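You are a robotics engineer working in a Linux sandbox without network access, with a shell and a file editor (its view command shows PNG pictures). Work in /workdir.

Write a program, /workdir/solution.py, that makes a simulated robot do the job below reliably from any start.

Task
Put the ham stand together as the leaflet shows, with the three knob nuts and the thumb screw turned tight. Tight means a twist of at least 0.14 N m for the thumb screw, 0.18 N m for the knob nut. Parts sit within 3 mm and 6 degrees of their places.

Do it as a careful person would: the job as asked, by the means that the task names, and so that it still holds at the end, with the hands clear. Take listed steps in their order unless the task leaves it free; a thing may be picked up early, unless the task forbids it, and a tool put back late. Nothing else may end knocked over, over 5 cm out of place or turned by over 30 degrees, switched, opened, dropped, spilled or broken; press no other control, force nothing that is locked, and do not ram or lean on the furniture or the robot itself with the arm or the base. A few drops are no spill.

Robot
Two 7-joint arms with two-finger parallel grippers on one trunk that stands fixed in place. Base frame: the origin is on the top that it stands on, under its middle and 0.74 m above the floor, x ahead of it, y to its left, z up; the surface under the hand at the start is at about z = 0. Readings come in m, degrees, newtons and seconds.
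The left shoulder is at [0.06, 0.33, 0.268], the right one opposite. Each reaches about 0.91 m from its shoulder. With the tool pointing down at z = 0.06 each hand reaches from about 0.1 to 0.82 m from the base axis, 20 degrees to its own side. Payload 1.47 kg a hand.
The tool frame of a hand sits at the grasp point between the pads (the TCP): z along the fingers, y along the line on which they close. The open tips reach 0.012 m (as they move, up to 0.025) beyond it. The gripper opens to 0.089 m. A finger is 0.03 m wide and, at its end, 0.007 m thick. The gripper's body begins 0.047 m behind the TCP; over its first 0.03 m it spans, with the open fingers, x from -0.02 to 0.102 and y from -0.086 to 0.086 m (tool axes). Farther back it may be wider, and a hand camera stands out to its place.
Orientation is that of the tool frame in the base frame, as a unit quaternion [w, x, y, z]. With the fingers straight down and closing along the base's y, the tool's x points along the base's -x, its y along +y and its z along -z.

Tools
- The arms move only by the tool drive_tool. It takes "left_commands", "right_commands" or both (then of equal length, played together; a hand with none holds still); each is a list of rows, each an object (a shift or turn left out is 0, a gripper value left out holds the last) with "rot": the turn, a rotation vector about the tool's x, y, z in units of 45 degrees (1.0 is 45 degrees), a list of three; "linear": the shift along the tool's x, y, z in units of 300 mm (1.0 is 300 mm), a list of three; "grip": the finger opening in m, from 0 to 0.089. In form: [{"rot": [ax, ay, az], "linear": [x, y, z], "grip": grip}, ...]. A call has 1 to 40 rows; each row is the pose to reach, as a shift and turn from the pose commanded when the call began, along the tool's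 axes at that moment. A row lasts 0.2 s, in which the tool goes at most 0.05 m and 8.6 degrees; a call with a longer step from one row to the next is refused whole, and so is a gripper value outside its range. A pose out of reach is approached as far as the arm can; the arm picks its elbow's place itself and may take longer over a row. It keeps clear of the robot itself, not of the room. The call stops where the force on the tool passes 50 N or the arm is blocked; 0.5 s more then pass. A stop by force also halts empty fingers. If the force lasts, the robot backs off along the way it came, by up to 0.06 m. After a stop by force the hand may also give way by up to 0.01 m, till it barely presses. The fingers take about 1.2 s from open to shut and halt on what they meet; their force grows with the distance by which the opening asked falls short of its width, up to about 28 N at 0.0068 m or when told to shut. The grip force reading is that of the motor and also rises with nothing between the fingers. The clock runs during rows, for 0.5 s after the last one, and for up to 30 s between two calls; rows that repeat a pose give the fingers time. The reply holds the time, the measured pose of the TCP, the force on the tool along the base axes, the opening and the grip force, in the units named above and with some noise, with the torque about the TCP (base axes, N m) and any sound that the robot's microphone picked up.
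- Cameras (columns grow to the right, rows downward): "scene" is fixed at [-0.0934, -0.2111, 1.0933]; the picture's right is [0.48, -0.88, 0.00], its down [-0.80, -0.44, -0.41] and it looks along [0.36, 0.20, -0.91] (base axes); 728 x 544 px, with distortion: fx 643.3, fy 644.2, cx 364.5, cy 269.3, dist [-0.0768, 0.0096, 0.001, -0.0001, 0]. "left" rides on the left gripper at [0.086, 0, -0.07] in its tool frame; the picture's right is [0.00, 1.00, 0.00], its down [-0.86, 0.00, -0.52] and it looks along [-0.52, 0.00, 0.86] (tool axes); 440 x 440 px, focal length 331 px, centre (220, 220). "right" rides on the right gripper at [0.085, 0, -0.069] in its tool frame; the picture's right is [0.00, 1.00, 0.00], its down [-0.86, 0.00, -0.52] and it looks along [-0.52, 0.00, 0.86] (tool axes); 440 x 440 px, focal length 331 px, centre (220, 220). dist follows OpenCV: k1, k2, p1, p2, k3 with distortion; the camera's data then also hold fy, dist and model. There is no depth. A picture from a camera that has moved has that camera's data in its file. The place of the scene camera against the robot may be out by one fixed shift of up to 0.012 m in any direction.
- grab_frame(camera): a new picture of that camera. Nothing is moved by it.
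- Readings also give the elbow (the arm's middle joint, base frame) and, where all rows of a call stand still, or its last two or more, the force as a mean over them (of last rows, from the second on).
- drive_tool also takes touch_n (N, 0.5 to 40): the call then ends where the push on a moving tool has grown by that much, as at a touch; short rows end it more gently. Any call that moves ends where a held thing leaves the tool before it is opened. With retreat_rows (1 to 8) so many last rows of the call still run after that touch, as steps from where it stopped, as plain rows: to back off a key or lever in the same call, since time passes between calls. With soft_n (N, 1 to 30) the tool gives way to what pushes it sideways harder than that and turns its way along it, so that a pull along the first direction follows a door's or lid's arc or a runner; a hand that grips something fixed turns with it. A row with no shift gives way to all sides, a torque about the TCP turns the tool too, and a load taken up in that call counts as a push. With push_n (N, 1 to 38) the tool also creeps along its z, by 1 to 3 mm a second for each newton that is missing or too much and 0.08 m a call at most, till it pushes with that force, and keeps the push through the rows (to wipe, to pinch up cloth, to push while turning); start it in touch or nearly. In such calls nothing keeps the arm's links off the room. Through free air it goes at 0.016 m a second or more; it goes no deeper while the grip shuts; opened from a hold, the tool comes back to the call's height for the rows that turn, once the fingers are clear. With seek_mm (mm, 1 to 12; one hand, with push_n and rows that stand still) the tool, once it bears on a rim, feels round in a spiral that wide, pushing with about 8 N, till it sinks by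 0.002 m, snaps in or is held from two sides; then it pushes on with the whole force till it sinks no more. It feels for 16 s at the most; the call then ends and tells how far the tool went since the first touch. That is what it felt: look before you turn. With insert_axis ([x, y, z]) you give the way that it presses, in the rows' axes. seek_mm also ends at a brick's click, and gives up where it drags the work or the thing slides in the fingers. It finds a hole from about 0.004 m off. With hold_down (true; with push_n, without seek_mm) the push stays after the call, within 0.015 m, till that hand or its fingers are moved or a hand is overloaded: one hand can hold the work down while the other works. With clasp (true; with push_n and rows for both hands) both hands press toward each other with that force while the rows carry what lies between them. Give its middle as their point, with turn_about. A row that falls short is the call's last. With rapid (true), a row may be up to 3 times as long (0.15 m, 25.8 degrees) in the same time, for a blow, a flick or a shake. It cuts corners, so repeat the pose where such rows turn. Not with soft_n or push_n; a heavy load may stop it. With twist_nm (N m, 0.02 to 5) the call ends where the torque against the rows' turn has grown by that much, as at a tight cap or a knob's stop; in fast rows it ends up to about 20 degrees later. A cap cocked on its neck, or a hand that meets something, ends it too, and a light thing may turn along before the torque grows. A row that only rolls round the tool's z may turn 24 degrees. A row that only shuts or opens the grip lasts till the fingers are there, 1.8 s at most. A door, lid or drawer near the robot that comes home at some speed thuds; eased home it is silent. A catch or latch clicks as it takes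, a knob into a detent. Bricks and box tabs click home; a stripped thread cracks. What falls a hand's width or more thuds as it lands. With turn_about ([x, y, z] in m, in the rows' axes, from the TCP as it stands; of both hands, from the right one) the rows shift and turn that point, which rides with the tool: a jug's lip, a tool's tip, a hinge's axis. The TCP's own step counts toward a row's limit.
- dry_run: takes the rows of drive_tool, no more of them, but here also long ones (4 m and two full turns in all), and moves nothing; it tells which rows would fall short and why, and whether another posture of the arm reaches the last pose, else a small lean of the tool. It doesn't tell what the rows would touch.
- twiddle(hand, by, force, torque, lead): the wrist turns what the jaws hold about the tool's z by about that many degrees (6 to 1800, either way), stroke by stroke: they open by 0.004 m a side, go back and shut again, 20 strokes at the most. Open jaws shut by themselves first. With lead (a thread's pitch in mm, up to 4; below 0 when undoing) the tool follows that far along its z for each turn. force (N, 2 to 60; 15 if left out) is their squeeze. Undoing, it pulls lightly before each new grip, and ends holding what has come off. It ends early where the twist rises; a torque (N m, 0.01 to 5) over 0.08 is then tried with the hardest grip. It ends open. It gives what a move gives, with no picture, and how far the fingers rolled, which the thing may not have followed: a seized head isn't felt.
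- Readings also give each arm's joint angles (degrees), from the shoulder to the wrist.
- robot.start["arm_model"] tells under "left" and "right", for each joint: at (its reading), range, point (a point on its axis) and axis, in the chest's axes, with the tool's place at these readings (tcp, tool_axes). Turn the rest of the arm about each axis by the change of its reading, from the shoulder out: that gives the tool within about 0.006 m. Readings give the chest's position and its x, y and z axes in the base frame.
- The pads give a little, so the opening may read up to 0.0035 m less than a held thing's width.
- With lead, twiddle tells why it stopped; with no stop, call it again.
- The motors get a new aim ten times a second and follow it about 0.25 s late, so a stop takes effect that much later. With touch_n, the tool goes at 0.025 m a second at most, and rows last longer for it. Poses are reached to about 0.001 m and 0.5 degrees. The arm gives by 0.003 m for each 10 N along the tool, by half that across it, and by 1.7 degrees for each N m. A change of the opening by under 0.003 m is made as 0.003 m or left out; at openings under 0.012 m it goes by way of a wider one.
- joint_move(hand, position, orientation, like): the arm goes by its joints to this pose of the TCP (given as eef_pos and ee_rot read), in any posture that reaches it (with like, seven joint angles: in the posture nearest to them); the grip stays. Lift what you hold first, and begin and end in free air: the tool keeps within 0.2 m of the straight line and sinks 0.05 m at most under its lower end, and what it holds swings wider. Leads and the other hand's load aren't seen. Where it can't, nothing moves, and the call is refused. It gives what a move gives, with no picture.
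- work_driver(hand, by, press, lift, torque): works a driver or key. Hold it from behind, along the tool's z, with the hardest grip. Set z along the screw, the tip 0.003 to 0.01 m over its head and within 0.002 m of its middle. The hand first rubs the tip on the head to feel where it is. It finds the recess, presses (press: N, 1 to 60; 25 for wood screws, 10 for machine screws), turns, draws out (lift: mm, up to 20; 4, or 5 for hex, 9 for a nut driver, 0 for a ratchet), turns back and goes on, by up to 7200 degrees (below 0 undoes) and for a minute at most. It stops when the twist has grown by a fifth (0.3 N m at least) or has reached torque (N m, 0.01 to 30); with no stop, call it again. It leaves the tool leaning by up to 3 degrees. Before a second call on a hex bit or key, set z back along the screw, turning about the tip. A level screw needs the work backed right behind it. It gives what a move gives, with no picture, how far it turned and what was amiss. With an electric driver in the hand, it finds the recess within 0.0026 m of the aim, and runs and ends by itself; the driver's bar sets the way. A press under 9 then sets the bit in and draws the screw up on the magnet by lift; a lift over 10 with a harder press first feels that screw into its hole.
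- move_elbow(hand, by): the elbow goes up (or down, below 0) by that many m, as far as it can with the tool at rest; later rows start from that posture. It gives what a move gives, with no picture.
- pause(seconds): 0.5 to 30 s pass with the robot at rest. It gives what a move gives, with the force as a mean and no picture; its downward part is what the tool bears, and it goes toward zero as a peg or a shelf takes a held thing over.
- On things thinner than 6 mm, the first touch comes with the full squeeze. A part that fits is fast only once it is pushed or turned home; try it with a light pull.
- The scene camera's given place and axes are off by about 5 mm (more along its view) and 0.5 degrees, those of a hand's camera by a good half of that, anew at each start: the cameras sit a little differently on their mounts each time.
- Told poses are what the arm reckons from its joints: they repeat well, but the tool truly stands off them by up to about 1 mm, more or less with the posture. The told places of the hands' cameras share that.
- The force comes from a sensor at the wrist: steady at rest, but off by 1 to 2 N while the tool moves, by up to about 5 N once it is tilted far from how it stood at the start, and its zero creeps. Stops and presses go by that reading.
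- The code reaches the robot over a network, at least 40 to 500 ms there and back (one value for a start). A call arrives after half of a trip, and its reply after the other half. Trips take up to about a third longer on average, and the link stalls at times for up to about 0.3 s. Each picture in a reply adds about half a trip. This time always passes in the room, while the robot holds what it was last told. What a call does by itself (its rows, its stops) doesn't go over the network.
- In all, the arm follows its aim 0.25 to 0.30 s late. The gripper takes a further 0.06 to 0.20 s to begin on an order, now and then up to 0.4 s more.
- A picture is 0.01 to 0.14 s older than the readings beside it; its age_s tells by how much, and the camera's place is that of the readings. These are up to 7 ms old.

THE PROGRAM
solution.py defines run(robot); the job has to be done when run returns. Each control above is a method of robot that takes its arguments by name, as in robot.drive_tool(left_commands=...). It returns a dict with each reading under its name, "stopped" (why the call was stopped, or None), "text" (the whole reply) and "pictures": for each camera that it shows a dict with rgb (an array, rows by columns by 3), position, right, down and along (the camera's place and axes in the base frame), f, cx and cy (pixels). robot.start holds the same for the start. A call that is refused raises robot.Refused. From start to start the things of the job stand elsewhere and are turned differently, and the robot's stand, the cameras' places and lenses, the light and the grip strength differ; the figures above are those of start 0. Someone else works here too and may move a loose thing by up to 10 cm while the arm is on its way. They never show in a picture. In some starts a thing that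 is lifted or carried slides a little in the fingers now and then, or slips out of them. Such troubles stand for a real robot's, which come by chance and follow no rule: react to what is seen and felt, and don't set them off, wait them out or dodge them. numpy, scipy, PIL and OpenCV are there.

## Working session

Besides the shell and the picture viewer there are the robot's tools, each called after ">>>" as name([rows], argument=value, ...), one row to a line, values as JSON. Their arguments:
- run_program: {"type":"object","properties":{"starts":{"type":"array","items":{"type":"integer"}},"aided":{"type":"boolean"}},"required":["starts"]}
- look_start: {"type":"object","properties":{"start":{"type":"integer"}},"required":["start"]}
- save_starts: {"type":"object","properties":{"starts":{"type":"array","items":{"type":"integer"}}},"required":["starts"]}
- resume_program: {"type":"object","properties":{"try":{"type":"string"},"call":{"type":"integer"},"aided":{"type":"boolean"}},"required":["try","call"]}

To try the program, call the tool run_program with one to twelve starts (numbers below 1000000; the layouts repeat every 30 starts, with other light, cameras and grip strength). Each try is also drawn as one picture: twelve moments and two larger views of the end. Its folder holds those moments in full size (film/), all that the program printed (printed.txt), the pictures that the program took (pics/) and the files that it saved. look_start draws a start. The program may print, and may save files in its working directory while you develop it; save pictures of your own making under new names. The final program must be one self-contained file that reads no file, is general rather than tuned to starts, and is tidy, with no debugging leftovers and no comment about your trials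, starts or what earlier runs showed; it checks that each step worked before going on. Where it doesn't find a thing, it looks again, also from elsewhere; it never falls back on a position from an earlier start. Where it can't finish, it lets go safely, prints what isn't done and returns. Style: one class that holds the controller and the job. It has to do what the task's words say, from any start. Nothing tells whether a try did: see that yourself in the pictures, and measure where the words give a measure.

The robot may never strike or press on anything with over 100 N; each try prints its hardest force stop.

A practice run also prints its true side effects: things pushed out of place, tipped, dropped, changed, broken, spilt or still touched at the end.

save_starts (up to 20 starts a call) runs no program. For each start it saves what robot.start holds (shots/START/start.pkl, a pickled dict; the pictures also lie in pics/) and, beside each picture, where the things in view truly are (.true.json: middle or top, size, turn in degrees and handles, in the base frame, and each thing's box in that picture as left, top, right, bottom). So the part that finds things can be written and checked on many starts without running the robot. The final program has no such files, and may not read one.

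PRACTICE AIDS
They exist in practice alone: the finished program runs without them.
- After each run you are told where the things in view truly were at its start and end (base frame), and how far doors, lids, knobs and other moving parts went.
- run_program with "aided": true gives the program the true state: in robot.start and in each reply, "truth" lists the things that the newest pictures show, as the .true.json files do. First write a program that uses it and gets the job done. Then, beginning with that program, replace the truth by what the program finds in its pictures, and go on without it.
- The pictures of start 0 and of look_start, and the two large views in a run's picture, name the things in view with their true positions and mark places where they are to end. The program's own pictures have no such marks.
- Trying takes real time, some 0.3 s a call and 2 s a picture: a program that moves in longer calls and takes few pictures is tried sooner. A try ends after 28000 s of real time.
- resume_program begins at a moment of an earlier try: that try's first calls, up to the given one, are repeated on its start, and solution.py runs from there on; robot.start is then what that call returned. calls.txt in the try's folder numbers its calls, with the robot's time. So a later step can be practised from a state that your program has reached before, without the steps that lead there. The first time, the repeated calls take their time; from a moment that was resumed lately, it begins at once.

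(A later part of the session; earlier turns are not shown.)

```bash
cd /workdir && sed -n 1,420p src/e_job.py
```

```text
# ---------------------------------------------------------------------------------------- the job

def leaflet_step(name, kind, on, seat, entry, twist=0.0):
    """The part sits at seat in the frame of what it is on, entry below where the two first meet. A knob has a least twist."""
    return Record(name=name, kind=kind, on=on, seat=shift(*np.array(seat) * MM), entry=entry * MM, twist=twist)


STEPS = (leaflet_step("column", "column", "board", (-135, 0, 26), 17),
         leaflet_step("first knob nut", "nut", "board", (*STUDS[0], 31), 12, 0.2),
         leaflet_step("second knob nut", "nut", "board", (*STUDS[1], 31), 12, 0.2),
         leaflet_step("cradle block", "block", "board", (90, 0, 26), 32),
         leaflet_step("third knob nut", "nut", "board", (*STUDS[2], 46), 12, 0.2),
         leaflet_step("swivel cradle", "cradle", "cradle block", (45, 0, 2), 18),
         leaflet_step("square arm", "arm", "column", (0, 0, 5), 80),
         leaflet_step("hoop", "hoop", "square arm", (0, 0, 99), 26),
         leaflet_step("thumb screw", "screw", "hoop", (0, 0, 98), 16, 0.16),
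         leaflet_step("drip dish", "dish", "board", (-45, 0, 20), 6))
RACK = {"arm": shift(-0.05, 0, 0.004) @ turn(z=90), "hoop": shift(0.035, 0, 0.006) @ turn(z=90)}
SEARCH_ORDER = ("column", "hoop", "block", "dish", "cradle", "arm", "screw", "nut")
OUTLOOKS = ((0.42, (-60, -25, 10, 45)), (0.32, (-80, -40, 0, 40, 80)), (0.5, (-45, -10, 25, 60)))  # reach, bearings
PITCH = 1.25 * MM
NOTCH = 7.5  # degrees between the poses of a turning stroke
HOVER = 0.08  # how far back from a grip the hand first looks at the part
LIFT = 0.05
SQUEEZE = 0.011  # by how much the opening asked for falls short of a gripped width
PLAY = 4.5  # degrees by which the square arm can turn in the column, either way
MARGIN = 0.002  # the room that plans keep round the hand, as long as there are such plans
TRIES = 16


def destination(poses, rise, stroke=0, watched=None):
    """Poses that would all do for a part, with the room wanted above them and for turning it on to the next ones.

    watched is a point that the hand's camera has to see from there.
    """
    return Record(poses=np.array(poses), rise=rise, stroke=stroke, watched=watched)


class HamStand:
    """Finds the parts and mounts them in the leaflet's order. One hand works while the other is parked."""

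    def __init__(self, robot):
        self.robot, self.state = robot, robot.start
        chest = np.array(self.state["chest position"])
        self.arms = {hand: arm_from(self.state["arm_model"][hand], chest) for hand in HANDS}
        self.cameras = {hand: Record(mount=inverse(self.tool(hand)) @ picture_pose(self.state["pictures"][hand]), error=EYE)
                        for hand in HANDS}
        self.own = [thing_at("pole", EYE)] + [thing_at("mount", shift(*arm.shoulder[:2])) for arm in self.arms.values()]
        self.aside = {hand: shift(*arm.shoulder[:2]) @ turn(z=100 * np.sign(arm.shoulder[1])) for hand, arm in self.arms.items()}
        self.fixtures, self.loose, self.mounted, self.done = [], [], {}, set()
        self.hand, self.held, self.outline = "right", None, None
        self.balked, self.margin = [], MARGIN

    # ------------------------------------------------------------------------------ what is where

    def things(self, *but):
        """Everything but what the hand holds."""
        everything = [*self.own, *self.fixtures, *self.mounted.values(), *self.loose]
        return [thing for thing in everything if all(thing is not one for one in (self.held, *but))]

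    def parked(self, hand):
        """The other arm, as it stands while this hand works."""
        return [thing_at("limb", pose) for other, pose in self.aside.items() if other != hand]

    def parts(self, kind):
        return [part for part in self.loose if part.kind == kind]

    def aboard(self, parts):
        """Those of these loose parts that have fallen onto the board."""
        return [part for part in parts if floor_at(moved(part.pose, part.shape.middle), self.mounted.values())[2]]

    def note(self, thing, pose):
        """Notes a thing's new pose; what is mounted goes along with the board."""
        change = pose @ inverse(thing.pose)
        for one in self.mounted.values() if thing.kind == "board" else [thing]:
            one.pose = change @ one.pose

    def seat(self, step):
        return self.mounted[step.on].pose @ step.seat

    def seats(self, step):
        """The poses in which the step's part sits right, in the tightening sense."""
        ways = [turn(z=-yaw) for yaw in range(0, 360, 15)] if step.twist else SHAPES[step.kind].twins
        return destination(self.seat(step) @ ways, step.entry + LIFT, 2 if step.twist else 0, self.seat(step)[:, 3])

    def assume(self, step, height=0.0):
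        """Notes a step's part as being so far over its seat; a knob keeps its turn."""
        part, seat = self.mounted[step.name], self.seat(step)
        part.pose = seat @ shift(z=height) @ turn(z=heading(inverse(seat) @ part.pose) if step.twist else 0)

    # ------------------------------------------------------------------------------------- moving

    def tool(self, hand=None):
        hand = hand or self.hand
        w, x, y, z = self.state[hand + "_ee_rot"]
        return frame(Rotation.from_quat([x, y, z, w]).as_matrix().T, self.state[hand + "_eef_pos"])

    def reading(self, name):
        return np.array(self.state[f"{self.hand}_{name}"])

    def call(self, control, **arguments):
        """Runs one of the robot's controls, and keeps track of what the hand holds."""
        self.state = getattr(self.robot, control)(**arguments)
        if self.held:
            self.note(self.held, self.tool() @ inverse(self.held.grip.pose))
            if self.reading("width") < self.held.grip.width - 0.007 or "left the tool" in (self.state["stopped"] or ""):
                part, self.held = self.held, None
                part.pose, part.lost = shift(z=part.home[2, 3] - part.pose[2, 3]) @ part.pose, True
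                raise RuntimeError(f"the {part.kind} slipped out of the fingers")

    def drive(self, poses, openings=(), **options):
        """Leads the working hand through these poses, a row each. Tells why it stopped early, if it did."""
        base, waiting = self.tool(), list(itertools.zip_longest(poses, openings))
        while waiting:
            rows = []
            for pose, opening in itertools.takewhile(lambda row: apart(base, row[0])[1] < 172, waiting[:40]):
                change = inverse(base) @ pose
                rows.append({"rot": (rotation_vector(change) / 45).tolist(), "linear": (change[:3, 3] / 0.3).tolist()})
                if opening is not None:
                    rows[-1]["grip"] = float(opening)
            self.call("drive_tool", **{self.hand + "_commands": rows}, **options)
            if self.state["stopped"]:
                return self.state["stopped"]
            base, waiting = waiting[len(rows) - 1][0], waiting[len(rows):]
        return None

    def go(self, poses, goal, opening=None):
        """Moves through free air towards a goal. A hand that falls short goes back a little, and shuns that goal."""
        way = [self.tool(), *poses]
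        stopped = self.drive([*poses, poses[-1]], [opening])
        gaps = [np.dot(apart(self.tool(), pose), (1, 0.002)) for pose in way]
        if stopped or gaps[-1] > 0.012:
            self.balked.append((self.hand, goal))
            back = way[np.argmin(gaps)::-1][:4]
            self.drive(line(self.tool(), back[0]) + back[1:])
            raise RuntimeError(f"the {self.hand} hand fell short of a pose: {stopped or 'out of reach'}")

    def move(self, pose, stride=0.03):
        self.go(line(self.tool(), pose, stride), pose)

    def feel(self, pose, force, stride=0.005):
        """Goes slowly and straight to a pose. Tells whether it touched something on the way."""
        return bool(self.drive(line(self.tool(), pose, stride) + [pose], touch_n=force))

    def press(self, poses, force, **options):
        """Leads the hand through these poses while it presses straight down."""
        self.drive(poses, push_n=force, insert_axis=(-self.tool()[2, :3]).tolist(), **options)

    def fingers(self, opening):
        self.drive([self.tool()], [opening])

    def balls(self, opening=None):
        """The balls that cover the working hand and what it holds."""
        width = round(float(self.reading("width")), 3)
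        balls = np.vstack([hand_balls(one, one) for one in {width, opening or width}])
        if self.held:
            edges = self.held.shape.edges[:, :3]
            points = moved(inverse(self.held.grip.pose), edges[::max(1, len(edges) // 60)])
            balls = np.vstack([balls, np.c_[points, np.full(len(points), 0.003)]])
        return balls

    def repose(self, pose):
        """Goes by the joints to a pose, into the elbow-up posture that all planning takes for granted, if the robot can."""
        x, y, z, w = Rotation.from_matrix(pose[:3, :3]).as_quat().tolist()
        with contextlib.suppress(self.robot.Refused):
            self.call("joint_move", hand=self.hand, position=pose[:3, 3].tolist(), orientation=[w, x, y, z],
                      like=postures(self.arms[self.hand], pose[None])[0][0].tolist())

    def travel(self, goal, opening=None):
        """Goes to a pose round all that is in the way, and raises the elbow again wherever it has strayed."""
        arm, things = self.arms[self.hand], self.things() + self.parked(self.hand)
        rows = route(arm, self.tool(), goal, self.balls(opening), things, 0.0 if self.balked else 0.006)
        if not rows:
            self.balked.append((self.hand, goal))
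            raise RuntimeError(f"there is no free way for the {self.hand} hand")
        for leg in np.array_split(rows, math.ceil(len(rows) / 18)):
            self.go(leg, goal, opening)
            change = np.linspace(self.reading("joint angles"), postures(arm, leg[-1:])[0][0], 7)
            if abs(change[0, 2]) > 25 and clearance(arm, change, self.balls(), things).min() > 0.012:
                self.repose(leg[-1])

    def outlook(self, reach, bearing):
        """The pose from which the hand sees the table round its shoulder; a bearing above 0 is outward."""
        shoulder = self.arms[self.hand].shoulder
        eye = shift(*shoulder[:2], 0.55) @ turn(z=bearing * np.sign(shoulder[1])) @ shift(reach)
        return eye @ turn(z=180) @ turn(y=23) @ DOWN @ shift(*-self.cameras[self.hand].mount[:3, 3])

    def park(self):
        self.travel(self.aside[self.hand] @ shift(0.31, 0, 0.55) @ turn(z=180) @ DOWN)

    def take_turn(self, hand):
        if hand != self.hand:
            self.park()
            self.hand = hand

    def unfold(self):
        """Leaves the right arm parked, and the left one over the table."""
        self.repose(self.outlook(0.42, 45))
        self.take_turn("left")
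        self.repose(self.outlook(0.42, -25))

    # ------------------------------------------------------------------------------------ looking

    def look(self):
        picture = self.robot.grab_frame(camera=self.hand)["pictures"][self.hand]
        view = new_view(picture, self.cameras[self.hand], self.reading("eef_pos"), float(self.reading("width")))
        if self.held:
            view.riders.append(thing_at(self.held.kind, view.tool @ inverse(self.held.grip.pose)))
        return view

    def survey(self):
        """Finds everything on the table anew, and looks again from elsewhere while something is missing."""
        views = []
        for reach, bearings in OUTLOOKS:
            for hand in sorted(HANDS, key=lambda one: one != self.hand):
                order = bearings if hand == self.hand else bearings[::-1]
                self.take_turn(hand)
                for bearing in order:
                    self.travel(self.outlook(reach, bearing), WIDEST)
                    views.append(self.look())
            if self.take_stock(views):
                return
        if "board" not in self.mounted or self.mounted["board"].lost:
            raise RuntimeError("the board is not to be seen")

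    def take_stock(self, views):
        """Lists what these views show. Tells whether nothing is missing."""
        by_camera = [[view for view in views if view.camera is camera] for camera in self.cameras.values()]
        uncalibrated = [own for own in by_camera if own[0].camera.error is EYE]
        for own in by_camera:
            own[0].camera.table = table_light(own)
        self.outline = table_outline(table_map(views))
        self.fixtures, self.loose = [], []
        found = searched("board", views, self.own, self.outline)
        if not found:
            return False
        board = self.mounted.setdefault("board", found)
        self.note(board, found.pose)
        for kind in ("leaflet", "tray", "rack"):
            self.fixtures += filter(None, [searched(kind, views, self.things(), self.outline)])
        for own in uncalibrated:
            calibrate(own, [board, *self.fixtures])
        wanted = [step.kind for step in STEPS if step.name not in self.mounted]
        self.loose = [part for part in self.racked(views) if part.kind in wanted]
        for kind in SEARCH_ORDER:
            for _ in range(wanted.count(kind) - len(self.parts(kind))):
                found = searched(kind, views, self.things(), self.outline)
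                if not found and len(views) > 2 * len(OUTLOOKS[0][1]):
                    found = searched(kind, views, self.things(), self.outline, [])
                self.loose += filter(None, [found])
        for own in uncalibrated:
            calibrate(own, [board, *self.fixtures, *self.loose])
        for thing in [board, *self.fixtures, *self.loose]:
            fit = fitted(thing, views, self.things(), spread(3, 3, 1, 0.3, 0.3, 2))
            self.note(thing, settled(fit, self.things(thing), 0.003 if thing.kind in GRIPS else 1.0))
            thing.lost = False
        return len(self.loose) == len(wanted) and len(self.fixtures) == 3

    def racked(self, views):
        """The parts that stand in the rack, whichever way round it is."""
        ways = [[]]
        for rack, flip in itertools.product([thing for thing in self.fixtures if thing.kind == "rack"], (0, 180)):
            guesses = [thing_at(kind, rack.pose @ turn(z=flip) @ slot, sunk=0.03) for kind, slot in RACK.items()]
            fits = [fitted(guess, views, self.things(), spread(3, 3, 1, 0.5, 0.5, 2)) for guess in guesses]
            ways.append([fit for fit in fits if fit.support > 0.6])
        return max(ways, key=lambda fits: sum(fit.support for fit in fits))

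    def sighted(self, thing, views, unsure, wider, pivot=None, doubt=0.6):
        """The thing's pose in these views if they show it about where it should be, else None.

        A pose farther off, within wider, is believed only if its support is clearly better, and beyond doubt.
        """
        near, far = (fitted(thing, views, self.things(), one, pivot) for one in (unsure, wider))
        fit = far if far.support > max(near.support + 0.06, doubt) else near
        return fit.pose if fit.support > 0.5 and fit.length > 40 else None

    def resight(self, thing, views, unsure, wider):
        pose = self.sighted(thing, views, unsure, wider)
        if pose is None:
            thing.lost = True
            raise RuntimeError(f"the {thing.kind} is not where it was")
        self.note(thing, pose)

    def sight_turn(self, part, views, yaws):
        """Notes the part as turned by the one of these angles that fits the views best."""
        turned = [thing_at(part.kind, part.pose @ turn(z=yaw)) for yaw in yaws]
        unsure = spread(0.5, 0.5, 1, 0.3, 0.3, (yaws[1] - yaws[0]) / 3)
        part.pose = max(turned, key=lambda one: fitted(one, views, self.things(part), unsure).support).pose

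    def sight_held(self, view):
        """Notes how the held part sits in the fingers. One that isn't seen there is put back where it came from."""
        part, rider = self.held, view.riders[1]
        pivot = view.tool @ shift(*moved(inverse(part.grip.pose), part.grip.point))
        pose = self.sighted(rider, [view], spread(0.7, 0.3, 0.4, 0.3, 0.5, 0.4), spread(4, 0.5, 4, 0.7, 7, 0.7), pivot, 0.75)
        if pose is None:
            self.put_back()
            raise RuntimeError(f"the {part.kind} is not seen in the fingers")
        rider.pose, part.grip.pose = pose, inverse(pose) @ view.tool
        part.pose = self.tool() @ inverse(part.grip.pose)

    def sight_seat(self, step, views):
        """Notes where the board is, and the part that takes this step's one."""
        board, bearer = self.mounted["board"], self.mounted[step.on]
        unsure = spread(1.5, 1.5, 0.2, 0.03, 0.03, 0.5)
        if fitted(board, views, self.things(), unsure).length > 250:
            self.resight(board, views, unsure, spread(8, 8, 0.2, 0.03, 0.03, 3))
        if bearer is not board:
            pose = self.sighted(bearer, views, spread(0.7, 0.7, 0.2, 0.5, 0.5, 2), spread(1.5, 1.5, 0.5, 1.5, 1.5, 5))
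            bearer.pose = bearer.pose if pose is None else pose

    def vantage(self, point, height, views=()):
        """A view down on a point from about this height, and from another side than these views; None if there is none."""
        poses = np.array([shift(*point) @ turn(z=yaw) @ DOWN @ shift(slant * height - 0.086, 0, 0.07 - height)
                          for yaw in range(0, 360, 20) for slant in (0.45, 0.8)])
        dislike = [3 * hidden(point[None] + (0, 0, 0.03), eye, self.things())[0]
                   + sum(4 * math.exp(-np.linalg.norm(eye - view.told[:3, 3]) / 0.08) for view in views)
                   for eye in (poses @ self.cameras[self.hand].mount)[:, :3, 3]]
        costs = {hand: self.access(hand, poses, self.balls(), self.things()) + dislike + (hand != self.hand)
                 for hand in ([self.hand] if self.held else HANDS)}
        hand = min(costs, key=lambda one: costs[one].min())
        if not np.isfinite(costs[hand].min()):
            return None
        self.take_turn(hand)
        self.travel(poses[costs[hand].argmin()], None if self.held else WIDEST)
        return self.look()

    def find(self, thing):
        """Finds a thing that isn't where it was: from round about that place, else by a new survey."""
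        spot, views = moved(thing.pose, thing.shape.middle) * (1, 1, 0), []
        along, guesses = (self.mounted.values(), None) if thing.kind == "board" else ([thing], [thing.pose])
        for height in (0.27, 0.42):
            for _ in range(3):
                views += filter(None, [self.vantage(spot, height + thing.shape.radius / 2, views)])
            found = views and searched(thing.kind, views, self.things(*along), self.outline, guesses)
            if found:
                self.note(thing, found.pose)
                thing.sunk *= math.dist(moved(thing.pose, thing.shape.middle)[:2], spot[:2]) < 0.01
                thing.lost = False
                return
        if self.held:
            self.put_back()
        self.survey()

    # ----------------------------------------------------------------------------------- planning

    def dare_more(self):
        self.balked, self.margin = [], max(self.margin - MARGIN, -2 * MARGIN)

    def at_a_loss(self, trouble):
        """Ends this go, and lets the next one plan with less caution."""
        self.dare_more()
        raise RuntimeError(trouble)

    def access(self, hand, poses, balls, things, back=0.0, rise=0.0):
        """What it costs a hand to work at each pose, with room to back off along the tool and to rise."""
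        costs, things = np.zeros(len(poses)), things + self.parked(hand)
        stops = [poses, *[shift(z=up) @ poses for up in np.arange(rise, 0.005, -0.02)],
                 *[poses @ shift(z=-behind) for behind in np.arange(back, 0.005, -0.03)]]
        for tools in stops:
            for pose in [pose for one, pose in self.balked if one == hand]:
                alike = np.einsum("nij,ij->n", tools[:, :3, :3], pose[:3, :3]) > 2.5
                costs[alike & (np.linalg.norm(tools[:, :3, 3] - pose[:3, 3], axis=1) < 0.025)] = np.inf
            live = np.isfinite(costs)
            if live.any():
                costs[live] = np.maximum(costs[live], effort(self.arms[hand], tools[live], balls, things, self.margin))
        return costs

    def handling(self, hand, part, place, grips, most_lean):
        """The cost of each grip on the part at each pose of a place, and the wrist's roll there."""
        tools = place.poses[:, None] @ np.array([grip.pose for grip in grips])
        widths = np.broadcast_to([grip.width for grip in grips], tools.shape[:2])
        costs, rolls = np.where(lean(tools) < most_lean, lean(tools) / 30, np.inf), np.zeros(tools.shape[:2])
        if place.watched is not None:
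            sights = inverse(tools @ self.cameras[hand].mount) @ place.watched
            costs[np.abs(sights[..., :2]).max(2) > 0.6 * sights[..., 2]] = np.inf
        for width in np.unique(widths[np.isfinite(costs)]):
            some, balls = np.isfinite(costs) & (widths == width), hand_balls(width, opening_for(width))
            costs[some] += self.access(hand, tools[some], balls, self.things(part), HOVER, place.rise)
            rolls[some] = postures(self.arms[hand], tools[some])[0][:, 6]
        return np.max([np.roll(costs, -k, 0) for k in range(place.stroke + 1)], 0), rolls

    def takings(self, hand, part, pose, place, most_lean):
        """The best grips with which a hand can take the part at a pose for this place, with their costs and rolls."""
        grips = [grip for grip in grips_of(part.kind) if abs((pose @ grip.pose)[2, 1]) < 0.7
                 and max(lean(pose @ grip.pose), lean(place.poses @ grip.pose).min()) < most_lean]
        if not grips:
            return []
        costs, rolls = self.handling(hand, part, destination([pose], part.sunk + LIFT), grips, most_lean)
        costs = costs[0] + [grip.dislike + 4 * abs((pose @ grip.pose)[2, 1]) for grip in grips]
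        costs += np.abs(rolls[0] - self.state[hand + "_joint angles"][6]) / 800 + 0.2 * (hand != self.hand)
        order = np.argsort(costs + [lean(place.poses @ grip.pose).min() / 30 for grip in grips])
        return [(grips[k], costs[k], rolls[0, k]) for k in order[:max(6, 600 // len(place.poses))] if np.isfinite(costs[k])]

    def plans(self, part, place, pose=None):
        """The ways to bring the part to a place with one grip, the best first: from a pose, or from where it is."""
        for most_lean in (8, 33, 70):
            found = []
            for hand in HANDS:
                if pose is None and part is self.held:
                    takings = [(part.grip, 0.0, self.reading("joint angles")[6])] * (hand == self.hand)
                else:
                    takings = self.takings(hand, part, part.pose if pose is None else pose, place, most_lean)
                if takings:
                    grips, first_costs, first_rolls = zip(*takings)
                    costs, rolls = self.handling(hand, part, place, grips, most_lean)
                    costs += first_costs + np.abs(rolls - first_rolls) / 800
                    found += [Record(cost=row.min(), hand=hand, grip=grips[row.argmin()], way=k, pose=place.poses[k])
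                              for k, row in enumerate(costs) if np.isfinite(row.min())]
            if found:
                return sorted(found, key=lambda plan: plan.cost)
        return []

    def free_spots(self, part, towards, reserved):
        """Spots of the table with room for the part, in easy reach of the shoulders nearest to it and to a point."""
        spots = np.array(list(itertools.product(np.arange(0.1, 0.7, 0.03), np.arange(-0.7, 0.7, 0.03), [0.0])))
        room = [cv2.pointPolygonTest(self.outline.astype(np.float32), (x, y), True) - 0.05 for x, y, _ in spots]
        room = np.min([room, *[box_distance(thing, spots) for thing in self.things(part) + reserved]], 0) - part.shape.radius
        costs = np.where(room > 0.012, 0.3 * np.exp(-np.abs(room) / 0.05), np.inf)
        for point in (part.pose[:3, 3], towards):
            shoulder = min((arm.shoulder for arm in self.arms.values()), key=lambda one: np.linalg.norm(one - point))
```

```bash
cd /workdir && sed -n 420,830p src/e_job.py
```

```text
            shoulder = min((arm.shoulder for arm in self.arms.values()), key=lambda one: np.linalg.norm(one - point))
            costs += 9 * (np.linalg.norm(spots[:, :2] - shoulder[:2], axis=1) - 0.47) ** 2
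            costs += 0.1 * np.linalg.norm(spots - point, axis=1)
        chosen = []
        while np.isfinite(costs.min()) and len(chosen) < 5:
            chosen.append(spots[costs.argmin()])
            costs[np.linalg.norm(spots - chosen[-1], axis=1) < 0.08] = np.inf
        return chosen

    def layings(self, part, towards, *reserved):
        """Plans that set the part down on a free spot of the table, the more upright ones first."""
        spots = self.free_spots(part, towards, list(reserved))
        for rest in sorted(part.shape.rests, key=lambda one: -one[2, 2]) if spots else ():
            ways = {tuple(np.round(way[2, :3], 2)): way for way in rest @ part.shape.twins}.values()
            poses = [shift(*spot) @ turn(z=yaw) @ way for spot in spots for yaw in range(0, 360, 30) for way in ways]
            yield from self.plans(part, destination(poses, LIFT))[:12:3]

    def detour(self, part, step):
        """A plan that sets the part down on the table where it can be gripped better; None if no hand can lift it."""
        second_best = None
        for plan in self.layings(part, self.seat(step)[:3, 3]):
            if self.plans(part, self.seats(step), plan.pose):
                return plan
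            second_best = second_best or plan
        if second_best:
            self.dare_more()
        return second_best

    def way_out(self, part):
        """The level shift, best across the part's narrow side, that gives it most room and brings it into easy reach."""
        def room(step):
            return min(depth_outside(thing.shape.planes, moved(inverse(thing.pose), points + step)).min()
                       for thing in self.things(part))

        def worth(step):
            spot = middle[:2] + step[:2]
            reach = min(abs(math.dist(spot, arm.shoulder[:2]) - 0.47) for arm in self.arms.values())
            edge = cv2.pointPolygonTest(self.outline.astype(np.float32), spot.tolist(), True) - part.shape.radius
            return min(room(step), 0.04) + min(edge, 0.05) - 0.3 * reach - 0.3 * np.ptp(points @ unit(step))

        middle, points = moved(part.pose, part.shape.middle), moved(part.pose, part.shape.edges[:, :3])
        points = points[points[:, 2] > points[:, 2].min() + 0.006]
        steps = [step for step in level(circle(140, sides=16), 0)
                 if min(room(share * step) for share in (0.25, 0.5, 0.75, 1)) > min(room(0.0), 0.0) - 0.002]
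        if not steps:
            raise RuntimeError(f"the {part.kind} is hemmed in")
        return max(steps, key=worth)

    def arc(self, step, seat, things):
        """The hand and the upright poses, in the tightening sense, with which the knob at this seat is best turned."""
        grip = GRIPS[step.kind][0]
        lowest = shift(*moved(seat, grip.point)) @ DOWN @ shift(z=0.005 - finger_reach(grip.width))
        poses = np.array([swung(lowest, seat[:3, 3], -yaw) for yaw in np.arange(0, 360, NOTCH)])
        arcs = []
        for hand in HANDS:
            costs = self.access(hand, poses, hand_balls(grip.width, grip.width + 0.012), things, rise=LIFT)
            start, length = longest_run(np.where(costs < 1.2, costs, np.inf), 22)
            arcs.append((min(length, 13) + 4 * (hand == self.hand and length > 8), hand, np.roll(poses, -start, 0)[:length]))
        return max(arcs, key=lambda arc: arc[0])[1:]

    def in_way(self, pose):
        """The things that the board would meet on its way to this pose."""
        board = self.mounted["board"]
        rim = np.vstack([moved(one, board.shape.edges[:, :3]) for one in between(board.pose, pose, 8)])
        return [thing for thing in self.things(*self.mounted.values(), *self.aboard(self.loose))
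                if depth_outside(thing.shape.planes, moved(inverse(thing.pose), rim)).min() < 0.008]

    def workable(self, pose, stroke, cleared=()):
        """Whether, with the board at this pose, each knob that is left could be turned in strokes of so many degrees."""
        stand = {"board": thing_at("board", pose)}
        around = self.things(*self.mounted.values(), *self.aboard(self.loose), *self.parts("column"), *cleared)
        for step in STEPS:
            seat = stand[step.on].pose @ step.seat
            if step.twist and step.name not in self.done:
                if NOTCH * (len(self.arc(step, seat, [*around, *stand.values()])[1]) - 1) < stroke:
                    return False
            stand[step.name] = thing_at(step.kind, seat)
        return True

    def better_place(self):
        """The nearest pose along the board's own length where all knobs are well within reach; None if there is none."""
        for way in sorted(np.linspace(-0.2, 0.2, 41), key=abs):
            pose = self.mounted["board"].pose @ shift(way)
            blocking = self.in_way(pose)
            if all(thing.kind in GRIPS for thing in blocking):
                if all(self.workable(pose @ shift(slack), 60, blocking) for slack in (0, -0.01, 0.01)):
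                    return pose
        return None

    # ----------------------------------------------------------------------------------- handling

    def grasp(self, part, plan):
        """Closes the fingers on the part, looking at it from farther off and from close by on the way."""
        self.take_turn(plan.hand)
        grip, planned = plan.grip, part.pose @ plan.grip.pose
        self.travel(planned @ shift(z=-HOVER), opening_for(grip.width))
        for unsure in (2.0, 1.0):
            self.resight(part, [self.look()], spread(unsure, unsure, 0.15, 0.1, 0.1, 1.5 * unsure), spread(5, 5, 3, 5, 5, 8))
            if apart(planned, part.pose @ grip.pose)[0] > 0.008:
                raise RuntimeError(f"the {part.kind} lies otherwise than was planned for")
            self.move(part.pose @ grip.pose @ shift(z=-0.035))
        if not self.feel(part.pose @ grip.pose, 6):
            self.fingers(max(0.0, grip.width - SQUEEZE))
            if -0.005 < self.reading("width") - grip.width < 0.004:
                part.grip, part.home, self.held = squared_up(grip, inverse(part.pose) @ self.tool()), part.pose, part
                return
            self.fingers(opening_for(grip.width))
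        part.lost = True
        self.balked.append((self.hand, planned))
        self.move(planned @ shift(z=-HOVER))
        raise RuntimeError(f"the fingers did not get hold of the {part.kind}")

    def pick(self, part, plan):
        """Grips the part and lifts it; out of a socket by feel."""
        self.grasp(part, plan)
        clear = shift(z=part.sunk + LIFT) @ self.tool()
        if part.sunk and self.feel(shift(z=part.sunk) @ self.tool(), 12):
            part.lost = True
            self.release()
            raise RuntimeError(f"the {part.kind} is stuck")
        self.move(clear, 0.015)

    def release(self):
        """Opens the fingers a little and draws the hand back."""
        part, self.held = self.held, None
        self.fingers(min(part.grip.width + 0.012, WIDEST))
        self.move(self.tool() @ shift(z=-HOVER), 0.02)

    def put_down(self, pose):
        """Sets the held part down on the table."""
        self.travel(shift(z=LIFT) @ pose @ self.held.grip.pose)
        self.sight_held(self.look())
        target = pose @ self.held.grip.pose
        self.move(shift(z=0.006) @ target)
        self.feel(shift(z=-0.006) @ target, 2.5, 0.001)
        self.held.sunk = 0.0
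        self.release()

    def put_back(self):
        """Lowers the held part by touch to where it came from, and lets go. It has to be found anew."""
        part = self.held
        self.travel(shift(z=part.sunk + LIFT) @ part.home @ part.grip.pose)
        self.feel(shift(z=-0.003) @ part.home @ part.grip.pose, 3)
        part.lost = True
        self.release()

    def drag(self, part):
        """Draws a part that no grip fits out of its corner, or tips it over, with the shut fingertips on its top."""
        step = self.way_out(part)
        top = shift(*moved(part.pose, part.shape.middle)[:2], moved(part.pose, part.shape.corners)[:, 2].max())
        poses = np.array([top @ turn(z=yaw) @ turn(y=slant) @ DOWN @ turn(z=roll) @ shift(z=-finger_reach(0.0))
                          for yaw in range(0, 360, 20) for slant in (0, 20, 35, 50) for roll in range(0, 360, 90)])
        costs = {hand: lean(poses) / 30 + sum(self.access(hand, tools, hand_balls(0.0, 0.0), self.things(part), rise=LIFT)
                                              for tools in (poses, shift(*step) @ poses)) for hand in HANDS}
        hand = min(costs, key=lambda one: costs[one].min())
        if not np.isfinite(costs[hand].min()):
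            raise RuntimeError(f"no hand can reach the {part.kind}")
        pose = poses[costs[hand].argmin()]
        self.take_turn(hand)
        self.travel(shift(z=0.02) @ pose, 0.0)
        part.lost = True
        self.feel(shift(z=0.004 - top[2, 3]) @ pose, 3)
        self.press(line(self.tool(), shift(*step) @ self.tool(), 0.005), 5)
        self.move(shift(*step) @ shift(z=LIFT) @ pose)

    def make_room(self):
        """If a knob would be out of easy reach, clears the way and slides the board by its long stud and its pin."""
        board = self.mounted["board"]
        pose = None if self.workable(board.pose, 45) else self.better_place()
        if pose is None:
            return
        for part in self.in_way(pose):
            plan = next(self.layings(part, part.pose[:3, 3], thing_at("board", pose)), None)
            self.pick(part, plan or self.at_a_loss(f"no hand can move the {part.kind} out of the board's way"))
            self.put_down(plan.pose)
        plans = self.plans(board, destination([pose], 0.0)) or self.at_a_loss("no hand can slide the board")
        self.grasp(board, plans[0])
        self.drive(line(self.tool(), shift(*(pose - board.pose)[:3, 3]) @ self.tool(), 0.005), touch_n=25)
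        self.release()
        self.resight(board, [self.look()], spread(2, 2, 0.2, 0.03, 0.03, 2), spread(5, 5, 0.2, 0.03, 0.03, 6))

    def above(self, step):
        """How far the held part is above its seat."""
        middle = self.held.shape.middle
        return moved(inverse(self.seat(step)) @ self.held.pose, middle)[2] - middle[2]

    def set_in(self, step, way):
        """Brings the held part over its seat, lines it up by eye, and lowers it by touch."""
        def target(height):
            return shift(z=height) @ self.seats(step).poses[way] @ self.held.grip.pose

        views = []
        for height, lead in ((step.entry + LIFT, self.travel), (step.entry + 0.008, self.move)):
            lead(target(height))
            views.append(self.look())
            self.sight_held(views[-1])
            self.sight_seat(step, views)
        self.move(target(step.entry + 0.003))
        for height, stride in ((step.entry - 0.005, 0.0012), (0.004, 0.005), (-0.004, 0.0012)):
            if height < self.above(step) and self.feel(target(height), 4 if step.twist else 6, stride):
                break
        enough = step.entry - 0.003 if step.twist else min(0.0025, step.entry / 4)
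        if self.above(step) > enough:
            self.press([self.tool()] * 3, 10, seek_mm=3)
        if self.above(step) > enough:
            self.move(shift(z=step.entry + 0.02 - self.above(step)) @ self.tool())
            self.balked.append((self.hand, target(0.0)))
            raise RuntimeError(f"the {step.name} did not go in")
        if step.twist:
            self.drive([swung(self.tool(), self.held.pose[:3, 3], -yaw) for yaw in range(5, 31, 5)], push_n=3)

    # ------------------------------------------------------------------------------------ turning

    def strokes(self, arc, width):
        """Turns the knob on by quick strokes, most of a turn in all. Tells whether its twist rose."""
        marks = [*arc[:-1:3], arc[-1]]
        poses, openings = marks + marks[::-1], [width - SQUEEZE] * len(marks) + [width + 0.008] * len(marks)
        count = 40 // len(poses)
        return bool(self.drive(poses * count, openings * count, twist_nm=0.22))

    def rewind(self, arc, width):
        self.fingers(width + 0.008)
        self.move(arc[0])

    def tighten(self, step, arc, width):
        """Turns the knob on in small steps, till it is well tight or the fingers slip. Tells whether it is tight."""
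        self.rewind(arc, width)
        idle, twists, most = self.reading("torque")[2], [0.0] * 3, 0.0
        self.fingers(width - SQUEEZE)
        for count in range(3 * min(len(arc) - 1, 8)):
            self.drive([self.tool() @ turn(z=NOTCH / 3)] * 2)
            twists.append(self.reading("torque")[2] - idle)
            twist = np.mean(twists[-3:])
            most = max(most, twist)
            if most > step.twist + 0.09 or (most > step.twist and twist < most - 0.06) or (count > 7 and max(twists) < 0.07):
                break
        return most > step.twist

    def turn_home(self, step, arc, width):
        """Runs the knob down its thread and tightens it. Tells whether it got tight, and then still holds it."""
        for left in range(math.ceil(1.3 * step.entry / PITCH), 0, -1):
            if self.strokes(arc, width) or left == 1:
                if self.tighten(step, arc, width):
                    return True
                self.rewind(arc, width)
        return False

    def straighten(self, bearer):
        """Turns a part that the gripped screw has dragged along back to the middle of its play. Tells whether it is there."""
        for _ in range(5):
            views = [self.look()]
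            self.sight_turn(bearer, views, range(-12, 13, 6))
            pose = self.sighted(bearer, views, spread(0.7, 0.7, 0.3, 0.5, 0.5, 3), spread(2, 2, 0.5, 1.5, 1.5, 5))
            if pose is None:
                break
            bearer.pose, off = pose, heading(inverse(self.mounted["board"].pose) @ pose)
            if abs(off) < 2:
                return True
            beyond = off - np.clip(off, -PLAY, PLAY)
            self.drive([self.tool() @ turn(z=roll) for roll in (*np.linspace(0, off + beyond, 8), off, off)])
        return False

    def screw_down(self, step):
        """Turns the knob of this step till it is tight, with the hand that has more room for it."""
        knob, width = self.mounted[step.name], GRIPS[step.kind][0].width
        hand, arc = self.arc(step, self.seat(step), self.things(knob))
        if len(arc) < 5:
            self.at_a_loss(f"no hand has room to turn the {step.name}")
        self.take_turn(hand)
        self.travel(shift(z=LIFT) @ arc[0], width + 0.012)
        before = self.seat(step)
        self.sight_seat(step, [self.look()])
        arc = shift(*(self.seat(step) - before)[:3, 3]) @ arc
        self.move(shift(z=step.entry + 0.016) @ arc[0])
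        tight = not self.feel(arc[0], 6) and self.turn_home(step, arc, width)
        self.assume(step, 0.0 if tight else step.entry / 3)
        square = tight and (step.on == "board" or self.straighten(self.mounted[step.on]))
        self.fingers(width + 0.012)
        self.move(shift(z=LIFT) @ self.tool(), 0.02)
        if not square:
            raise RuntimeError(f"the {step.on} does not stand square" if tight else f"the {step.name} does not get tight")

    # -------------------------------------------------------------------------------------- steps

    def enlist(self, step, part, height):
        """Counts a loose part as this step's; a knob stands so high over its seat."""
        self.loose = [other for other in self.loose if other is not part]
        self.mounted[step.name], part.lost = part, False
        self.assume(step, height if step.twist else 0.0)

    def fetch(self, step):
        """Brings a part into this step's seat, or else to where it can be gripped better."""
        if not self.parts(step.kind):
            self.survey()
        parts = sorted(self.parts(step.kind), key=lambda one: math.dist(one.pose[:3, 3], self.seat(step)[:3, 3]))
        parts = [self.held] if self.held else self.aboard(parts) or parts
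        if not parts:
            raise RuntimeError(f"no {step.kind} is to be seen")
        direct = [(plan, part) for part in parts for plan in self.plans(part, self.seats(step))[:1]]
        plan, part = min(direct, key=lambda pair: pair[0].cost) if direct else (self.detour(parts[0], step), parts[0])
        if not plan:
            if self.margin > -2 * MARGIN:
                self.at_a_loss(f"no grip fits the {part.kind}")
            if self.held:
                self.put_back()
            else:
                self.drag(part)
            self.margin = MARGIN
            return
        if not self.held:
            self.pick(part, plan)
        if not direct:
            self.put_down(plan.pose)
            return
        self.set_in(step, plan.way)
        self.enlist(step, part, self.above(step))
        self.release()
        if not self.seated(step, [self.look()]):
            self.balked.append((plan.hand, plan.pose @ plan.grip.pose))
            raise RuntimeError(f"the {step.name} does not sit right")

    def sits(self, step, views, slack):
        """Whether these views show the step's part square to its seat, and at most so far above it."""
        self.sight_seat(step, views)
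        part = self.mounted[step.name]
        if step.twist:
            self.sight_turn(part, views, range(0, 60, 12))
        pose = self.sighted(part, views, spread(0.7, 0.7, 1, 0.7, 0.7, 3), spread(3, 3, 5, 5, 5, 6))
        if pose is None:
            return False
        part.pose, off = pose, inverse(self.seat(step)) @ pose
        angle = apart(turn(z=heading(off)) if step.twist else EYE, off)[1]
        return math.hypot(*off[:2, 3]) < 0.0026 and -0.003 < off[2, 3] < slack and angle < 5

    def check(self, step, views, slack):
        """Looks from up to three sides till it is sure that the step's part sits right. Tells whether it does."""
        least = 1 if step.twist and views else 2
        while not (len(views) >= least and self.sits(step, views, slack)):
            view = len(views) < 3 and self.vantage(self.seat(step)[:3, 3], 0.22, views)
            if not view:
                return False
            views.append(view)
        return True

    def seated(self, step, views):
        """Whether the step's part is in its seat, tight or not. If it isn't, it counts as loose and has to be found."""
        if self.check(step, views, step.entry + 0.002 if step.twist else 0.002):
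            return True
        part = self.mounted.pop(step.name)
        part.sunk, part.lost = step.entry, True
        self.loose.append(part)
        return False

    def get_ready(self, step):
        """Finds what has gone astray, which may have dropped into this step's seat, and makes room for the work."""
        if "board" not in self.mounted:
            self.unfold()
            self.survey()
        if self.held and self.held.kind != step.kind:
            self.put_back()
        if self.mounted["board"].lost:
            self.find(self.mounted["board"])
        for part in self.parts(step.kind):
            if part.lost and step.name not in self.mounted and math.dist(part.pose[:2, 3], self.seat(step)[:2, 3]) < 0.03:
                self.enlist(step, part, 0.7 * step.entry)
        if step.name in self.mounted:
            self.seated(step, [])
        while lost := [part for part in self.loose if part.lost]:
            self.find(lost[0])
        if not self.held and "cradle block" not in self.mounted:
            self.make_room()

    def advance(self, step):
        """One go at a step, from however things stand. Tells whether the step is done."""
        self.get_ready(step)
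        if step.name not in self.mounted:
            self.fetch(step)
        if step.name not in self.mounted:
            return False
        if step.twist:
            self.screw_down(step)
            if not self.check(step, [self.look()], 0.003):
                raise RuntimeError(f"the {step.name} is tight but not down on its seat")
        self.done.add(step.name)
        return True

    def mount(self, step):
        self.balked, self.margin = [], MARGIN
        for _ in range(TRIES):
            try:
                if self.advance(step):
                    return True
            except (RuntimeError, self.robot.Refused) as trouble:
                print(f"{step.name}: {trouble}")
        return False

    def work(self):
        left = list(itertools.dropwhile(self.mount, STEPS))
        try:
            if self.held:
                self.put_back()
            self.park()
        except (RuntimeError, self.robot.Refused) as trouble:
            print(trouble)
        print("Not done: " + ", ".join(step.name for step in left) if left else "The ham stand is put together.")


def run(robot):
    HamStand(robot).work()
```

```bash
cd /workdir && cat dev/debug.py && cat dev/sm.py && cat dev/ed.py && cat dev/ff.sh && ls runs | grep ^023
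```

```text
# ===== development logging =====
import pickle, time, traceback, sys
KINDS={'ham stand board':'board','column':'column','square arm':'arm','hoop':'hoop','cradle block':'block','swivel cradle':'cradle','drip dish':'dish','knob nut':'nut','thumb screw':'screw','leaflet':'leaflet'}
class Spy:
    def __init__(s,r): s._r=r; s.start=r.start; s.Refused=r.Refused; s.n=0; s.f=open('dbg.txt','w'); s.truth=[]; s.tw=[]; s.t0=time.time()
    def say(s,*a): print(*a,file=s.f,flush=True)
    def __getattr__(s,name):
        f=getattr(s._r,name)
        def g(**kw):
            s.n+=1
            try: o=f(**kw)
            except s.Refused as e: s.say(s.n,name,'REFUSED',e); raise
            if name=='grab_frame': s.truth=o.get('truth') or []; s.say(s.n,'pic',kw['camera']); return o
            h=s.job.hand; who=[]; fr=sys._getframe()
            while fr:
                if fr.f_code.co_name in('feel','fingers','travel','move','park','strokes','tighten','straighten','vantage','set_in','grasp','release','put_down','make_room','screw_down','pick') and fr.f_code.co_name not in who: who.append(fr.f_code.co_name)
                fr=fr.f_back
            s.tw.append(o[h+'_torque'][2])
            if o['time_s']>CAP: raise TimeoutError('time cap')
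            rows=kw.get(h+'_commands',[]); opt={k:(v if not isinstance(v,float) else round(v,2)) for k,v in kw.items() if k in('touch_n','push_n','seek_mm','twist_nm','soft_n')}
            extra={k:v for k,v in o.items() if not k.startswith(('left_','right_','chest','text','truth','pic','stopped','time_s')) and 'joints allow' not in k}
            s.say(s.n,f"{o['time_s']:.0f}s",name[:5],'<'.join(who[:2]),h[0],len(rows),opt or '',np.round(np.array(o[h+'_eef_pos'])*1000,1).tolist(),'y%.1f'%heading(Rotation.from_quat(np.roll(o[h+'_ee_rot'],-1)).as_matrix()),'F',o.get(h+'_mean force',o[h+'_contact_force']),'T',o[h+'_torque'],'w',o[h+'_width'],o[h+'_gripper_force'],'j',[round(a) for a in o[h+'_joint angles'][1:4]],(o['stopped'] or '').replace('; the commanded pose is now the measured one',''),extra or '')
            return o
        return g
class Debug(HamStand):
    def __init__(s,r):
        super().__init__(Spy(r)); s.robot.job=s; s.say=s.robot.say; s.fits=[]; s.views={}
    def look(s):
        v=super().look(); v.n=s.robot.n; v.truth=s.robot.truth
        s.views[v.n]=dict(hand=s.hand,told=v.told,tool=v.tool,focal=v.focal,centre=v.centre,error=v.camera.error,table=getattr(v.camera,'table',None),width=v.width,held=[(r.kind,r.pose) for r in v.riders[1:]],truth=v.truth)
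        return v
    def find(s,thing):
        rec=dict(kind=thing.kind,prior=thing.pose,first=s.robot.n,others=[(t.kind,t.pose) for t in s.things(thing)],outline=s.outline,find=True); s.fits.append(rec); s.say('-- find',len(s.fits)-1,thing.kind,np.round(thing.pose[:3,3]*1000).tolist())
        try: super().find(thing)
        finally: rec['last']=s.robot.n
        rec['pose']=thing.pose; s.robot.truth=[t for n,v in s.views.items() if n>rec['first'] for t in v['truth']]
        s.say('   found',not thing.lost,np.round(moved(thing.pose,thing.shape.middle)*1000).tolist(),s.err(thing.kind,thing.pose))
    def err(s,kind,pose):
        sh=SHAPES[kind]; p=moved(pose,sh.corners); c=moved(pose,sh.middle)
        T=[t for t in s.robot.truth if KINDS.get(t['name'])==kind]
        if not T: return ''
        t=min(T,key=lambda t:math.dist(t['centre'],c)); m=360/sh.turns
        return 'err %s yaw%.0f tilt %.0f/%s'%(np.round((c-t['centre'])*1000,1).tolist(),(heading(pose)-t['yaw']+m/2)%m-m/2,math.degrees(math.acos(np.clip(pose[2,2],-1,1))),t['tilt'])
    def sighted(s,thing,views,unsure,wider,pivot=None,doubt=.6):
        fs=[fitted(thing,views,s.things(),one,pivot) for one in(unsure,wider)]
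        pose=super().sighted(thing,views,unsure,wider,pivot,doubt)
        d=lambda p:'%s %.1fd'%(np.round((moved(p,thing.shape.middle)-moved(thing.pose,thing.shape.middle))*1000,1).tolist(),apart(p,thing.pose)[1])
        s.say('   fit',len(s.fits),thing.kind,'held' if pivot is not None else '','%.2f/%.2f L%.0f'%(fs[0].support,fs[1].support,fs[0].length),*(['NONE'] if pose is None else [d(pose),s.err(thing.kind,pose)]))
        for v in views: s.views[v.n].update(error=v.camera.error,table=v.camera.table,held=[(r.kind,r.pose) for r in v.riders[1:]])
        s.fits.append(dict(kind=thing.kind,prior=thing.pose,pose=pose,views=[v.n for v in views],others=[(t.kind,t.pose) for t in s.things(thing)],unsure=unsure,wider=wider,pivot=pivot,truth=s.robot.truth,near=fs[0].pose,far=fs[1].pose))
        return pose
    def take_stock(s,views):
        t=time.process_time(); ok=super().take_stock(views); s.robot.truth=[t for v in views for t in v.truth]
        s.say('STOCK',ok,'cpu %.1f'%(time.process_time()-t))
        for t in s.things()[3:]: s.say('   ',t.kind,np.round(t.pose[:3,3]*1000,1).tolist(),'%.0f'%heading(t.pose),'%.2f'%getattr(t,'support',0),s.err(t.kind,t.pose))
        return ok
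    def advance(s,step):
        s.say('== STEP',step.name,'after call',s.robot.n)
        try: return super().advance(step)
        except RuntimeError as e: s.say('!! TROUBLE',e); raise
        finally: pickle.dump((s.views,s.fits),open('fits.pkl','wb'))
    def mount(s,step):
        if s.mounted and step.on not in s.mounted: return True
        ok=super().mount(step)
        if not ok:
            s.say('!!!! FAILED',step.name); print('FAILED',step.name)
            if s.held: s.put_back()
        return True
    def grasp(s,part,plan):
        s.say('-- grasp',part.kind,plan.hand,'lean %.0f > %.0f'%(lean(part.pose@plan.grip.pose),lean(plan.pose@plan.grip.pose)),'w',plan.grip.width); super().grasp(part,plan)
    def above(s,step):
        a=super().above(step); off=inverse(s.seat(step))@s.held.pose
        if getattr(s,'_n',0)!=s.robot.n: s._n=s.robot.n; s.say('   above',np.round(off[:3,3]*1000,1).tolist())
        return a
    def sits(s,step,views,slack):
        m=super().sits(step,views,slack); off=inverse(s.seat(step))@s.mounted[step.name].pose; s.say('   misfit',step.name,np.round(off[:3,3]*1000,1).tolist(),'%.1f'%heading(off),m); return m
    def tighten(s,*a):
        s.robot.tw=[]; r=super().tighten(*a); s.say('   TW',r,s.robot.tw[3:]); return r
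    def straighten(s,b):
        r=super().straighten(b); s.say('   STRAIGHT',r,'%.1f'%heading(inverse(s.mounted['board'].pose)@b.pose)); return r
_new_view=new_view
def new_view(picture,camera,position,width):
    v=_new_view(picture,camera,position,width); v.width=width; return v
def run(robot):
    job=Debug(robot)
    try: job.work()
    except Exception: job.say(traceback.format_exc()); print(traceback.format_exc()[-600:])
    job.say('END',job.state['time_s'],'wall',round(time.time()-job.robot.t0))
TRIES=8; CAP=1550
# compact summary of a try: no stroke lines
import sys,re
for d in sys.argv[2:]:
    pat=sys.argv[1]; on=False; print('#####',d)
    for l in open(f'/workdir/runs/{d}/dbg.txt'):
        l=l.rstrip()
        if l.startswith('== STEP'): on=bool(re.search(pat,l))
        if not on or re.match(r'\d+ pic',l) or re.search('strokes|tighten',l): continue
        l=re.sub(r'stopped in row (\d+) \(\w+ hand\): ',r'STOP\1 ',l).replace('the force on the tool changed by as much as was asked','touch')
        l=re.sub(r"; the commanded pose.*?(\{|$)",r' \1',l); l=re.sub(r"\{'stops so far.*",'',l); l=re.sub(r"\{'\w+ hand out of reach, approached as far as the arm can': ",'SHORT ',l)
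        l=re.sub(r' T \[.*?\]','',l).replace(', ',' ').replace('drive ','').replace("'",'')
        print(l[:250])
def sub(name,*pairs):
    p=f'/workdir/src/{name}.py'; s=open(p).read()
    for a,b in zip(pairs[::2],pairs[1::2]):
        assert s.count(a)==1,(s.count(a),a)
        s=s.replace(a,b)
    open(p,'w').write(s)
def span(name,a,b,new):
    p=f'/workdir/src/{name}.py'; s=open(p).read(); assert s.count(a)==1,(s.count(a),a); i=s.index(a); j=s.index(b,i+1) if b else len(s)
    open(p,'w').write(s[:i]+new+s[j:])
#!/bin/bash
cd /workdir; export OMP_NUM_THREADS=1 OPENBLAS_NUM_THREADS=1
timeout 570 python3 dev/fake.py "list(${1:-range(30)})[::2]" > tmp/f0.txt 2>&1 &
timeout 570 python3 dev/fake.py "list(${1:-range(30)})[1::2]" > tmp/f1.txt 2>&1; wait
cat tmp/f0.txt tmp/f1.txt | grep -v "put together" | uniq -c | sed 's/^ *1 //; s/[a-z]*:[lr]0\(w[0-9]*\)\?>0\(\/[lr]\(158\|75\|68\)\)\? *//g' | cut -c1-200
023_start187
023_start193
023_start195
023_start196
023_start198
023_start200
023_start202
023_start203
023_start206
023_start207
023_start208
023_start209
```

```bash
cd /workdir && cat src/a_geometry.py && grep -n "limb" -A8 src/b_shapes.py | head -60
```

```text
"""Puts the ham stand together as its leaflet shows.

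The hand cameras find each part by its outline and its edges. A part is picked with a grip that
also fits at its place (by way of the table if there is none), set in by touch and checked by eye.
Poses are 4 x 4 matrices in the base frame, in metres; shapes are written in millimetres.
"""
import contextlib
import functools
import itertools
import math
from types import SimpleNamespace as Record

import cv2
import numpy as np
from scipy import fft
from scipy.spatial import ConvexHull
from scipy.spatial.transform import Rotation

MM = 0.001
HANDS = ("left", "right")
EYE = np.eye(4)


# ------------------------------------------------------------------------------------------ poses

def shift(x=0.0, y=0.0, z=0.0):
    pose = np.eye(4)
    pose[:3, 3] = x, y, z
    return pose


def turn(x=0.0, y=0.0, z=0.0):
    """The pose of a rotation vector in degrees."""
    pose = np.eye(4)
    pose[:3, :3] = cv2.Rodrigues(np.radians([x, y, z]))[0]
    return pose


def frame(axes, origin):
    """The pose with these three axes, made exactly square."""
    left, _, right = np.linalg.svd(np.transpose(axes))
    pose = shift(*origin)
    pose[:3, :3] = left @ right
    return pose


def inverse(pose):
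    return np.linalg.inv(pose)


def moved(pose, points):
    return points @ pose[:3, :3].T + pose[:3, 3]


def rotation_vector(pose):
    """A pose's rotation vector in degrees."""
    return Rotation.from_matrix(pose[:3, :3]).as_rotvec(degrees=True)


def apart(one, other):
    """The distance and the angle between two poses."""
    step = inverse(one) @ other
    return np.linalg.norm(step[:3, 3]), np.linalg.norm(rotation_vector(step))


def heading(pose):
    return math.degrees(math.atan2(pose[1, 0], pose[0, 0]))


def swung(pose, point, z, x=0.0, y=0.0):
    """The pose turned about a point, by a rotation vector in the base's axes."""
    return shift(*point) @ turn(x, y, z) @ shift(*-point) @ pose


def between(one, other, count):
    """Poses that lead in a straight line to the other pose, without the first."""
    step = inverse(one) @ other
    spin = rotation_vector(step)
    return [one @ shift(*step[:3, 3] * k / count) @ turn(*spin * k / count) for k in range(1, count + 1)]


def unit(vectors):
    return vectors / np.maximum(np.linalg.norm(vectors, axis=-1, keepdims=True), 1e-12)


168:    "limb": shape("grey", [prism(circle(290) * (0.45, 1), 195, 345), prism(circle(160), 300, 520, circle(190)),
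169-                           prism(oblong(540, 200, 160), 500, 900)], spacing=50),
170-}
171-
172-
173-def thing_at(kind, pose, sunk=0.0):
174-    """A thing of the room. sunk is how deep it stands in a socket."""
175-    return Record(kind=kind, shape=SHAPES[kind], pose=pose, sunk=sunk, lost=False)
176-
```

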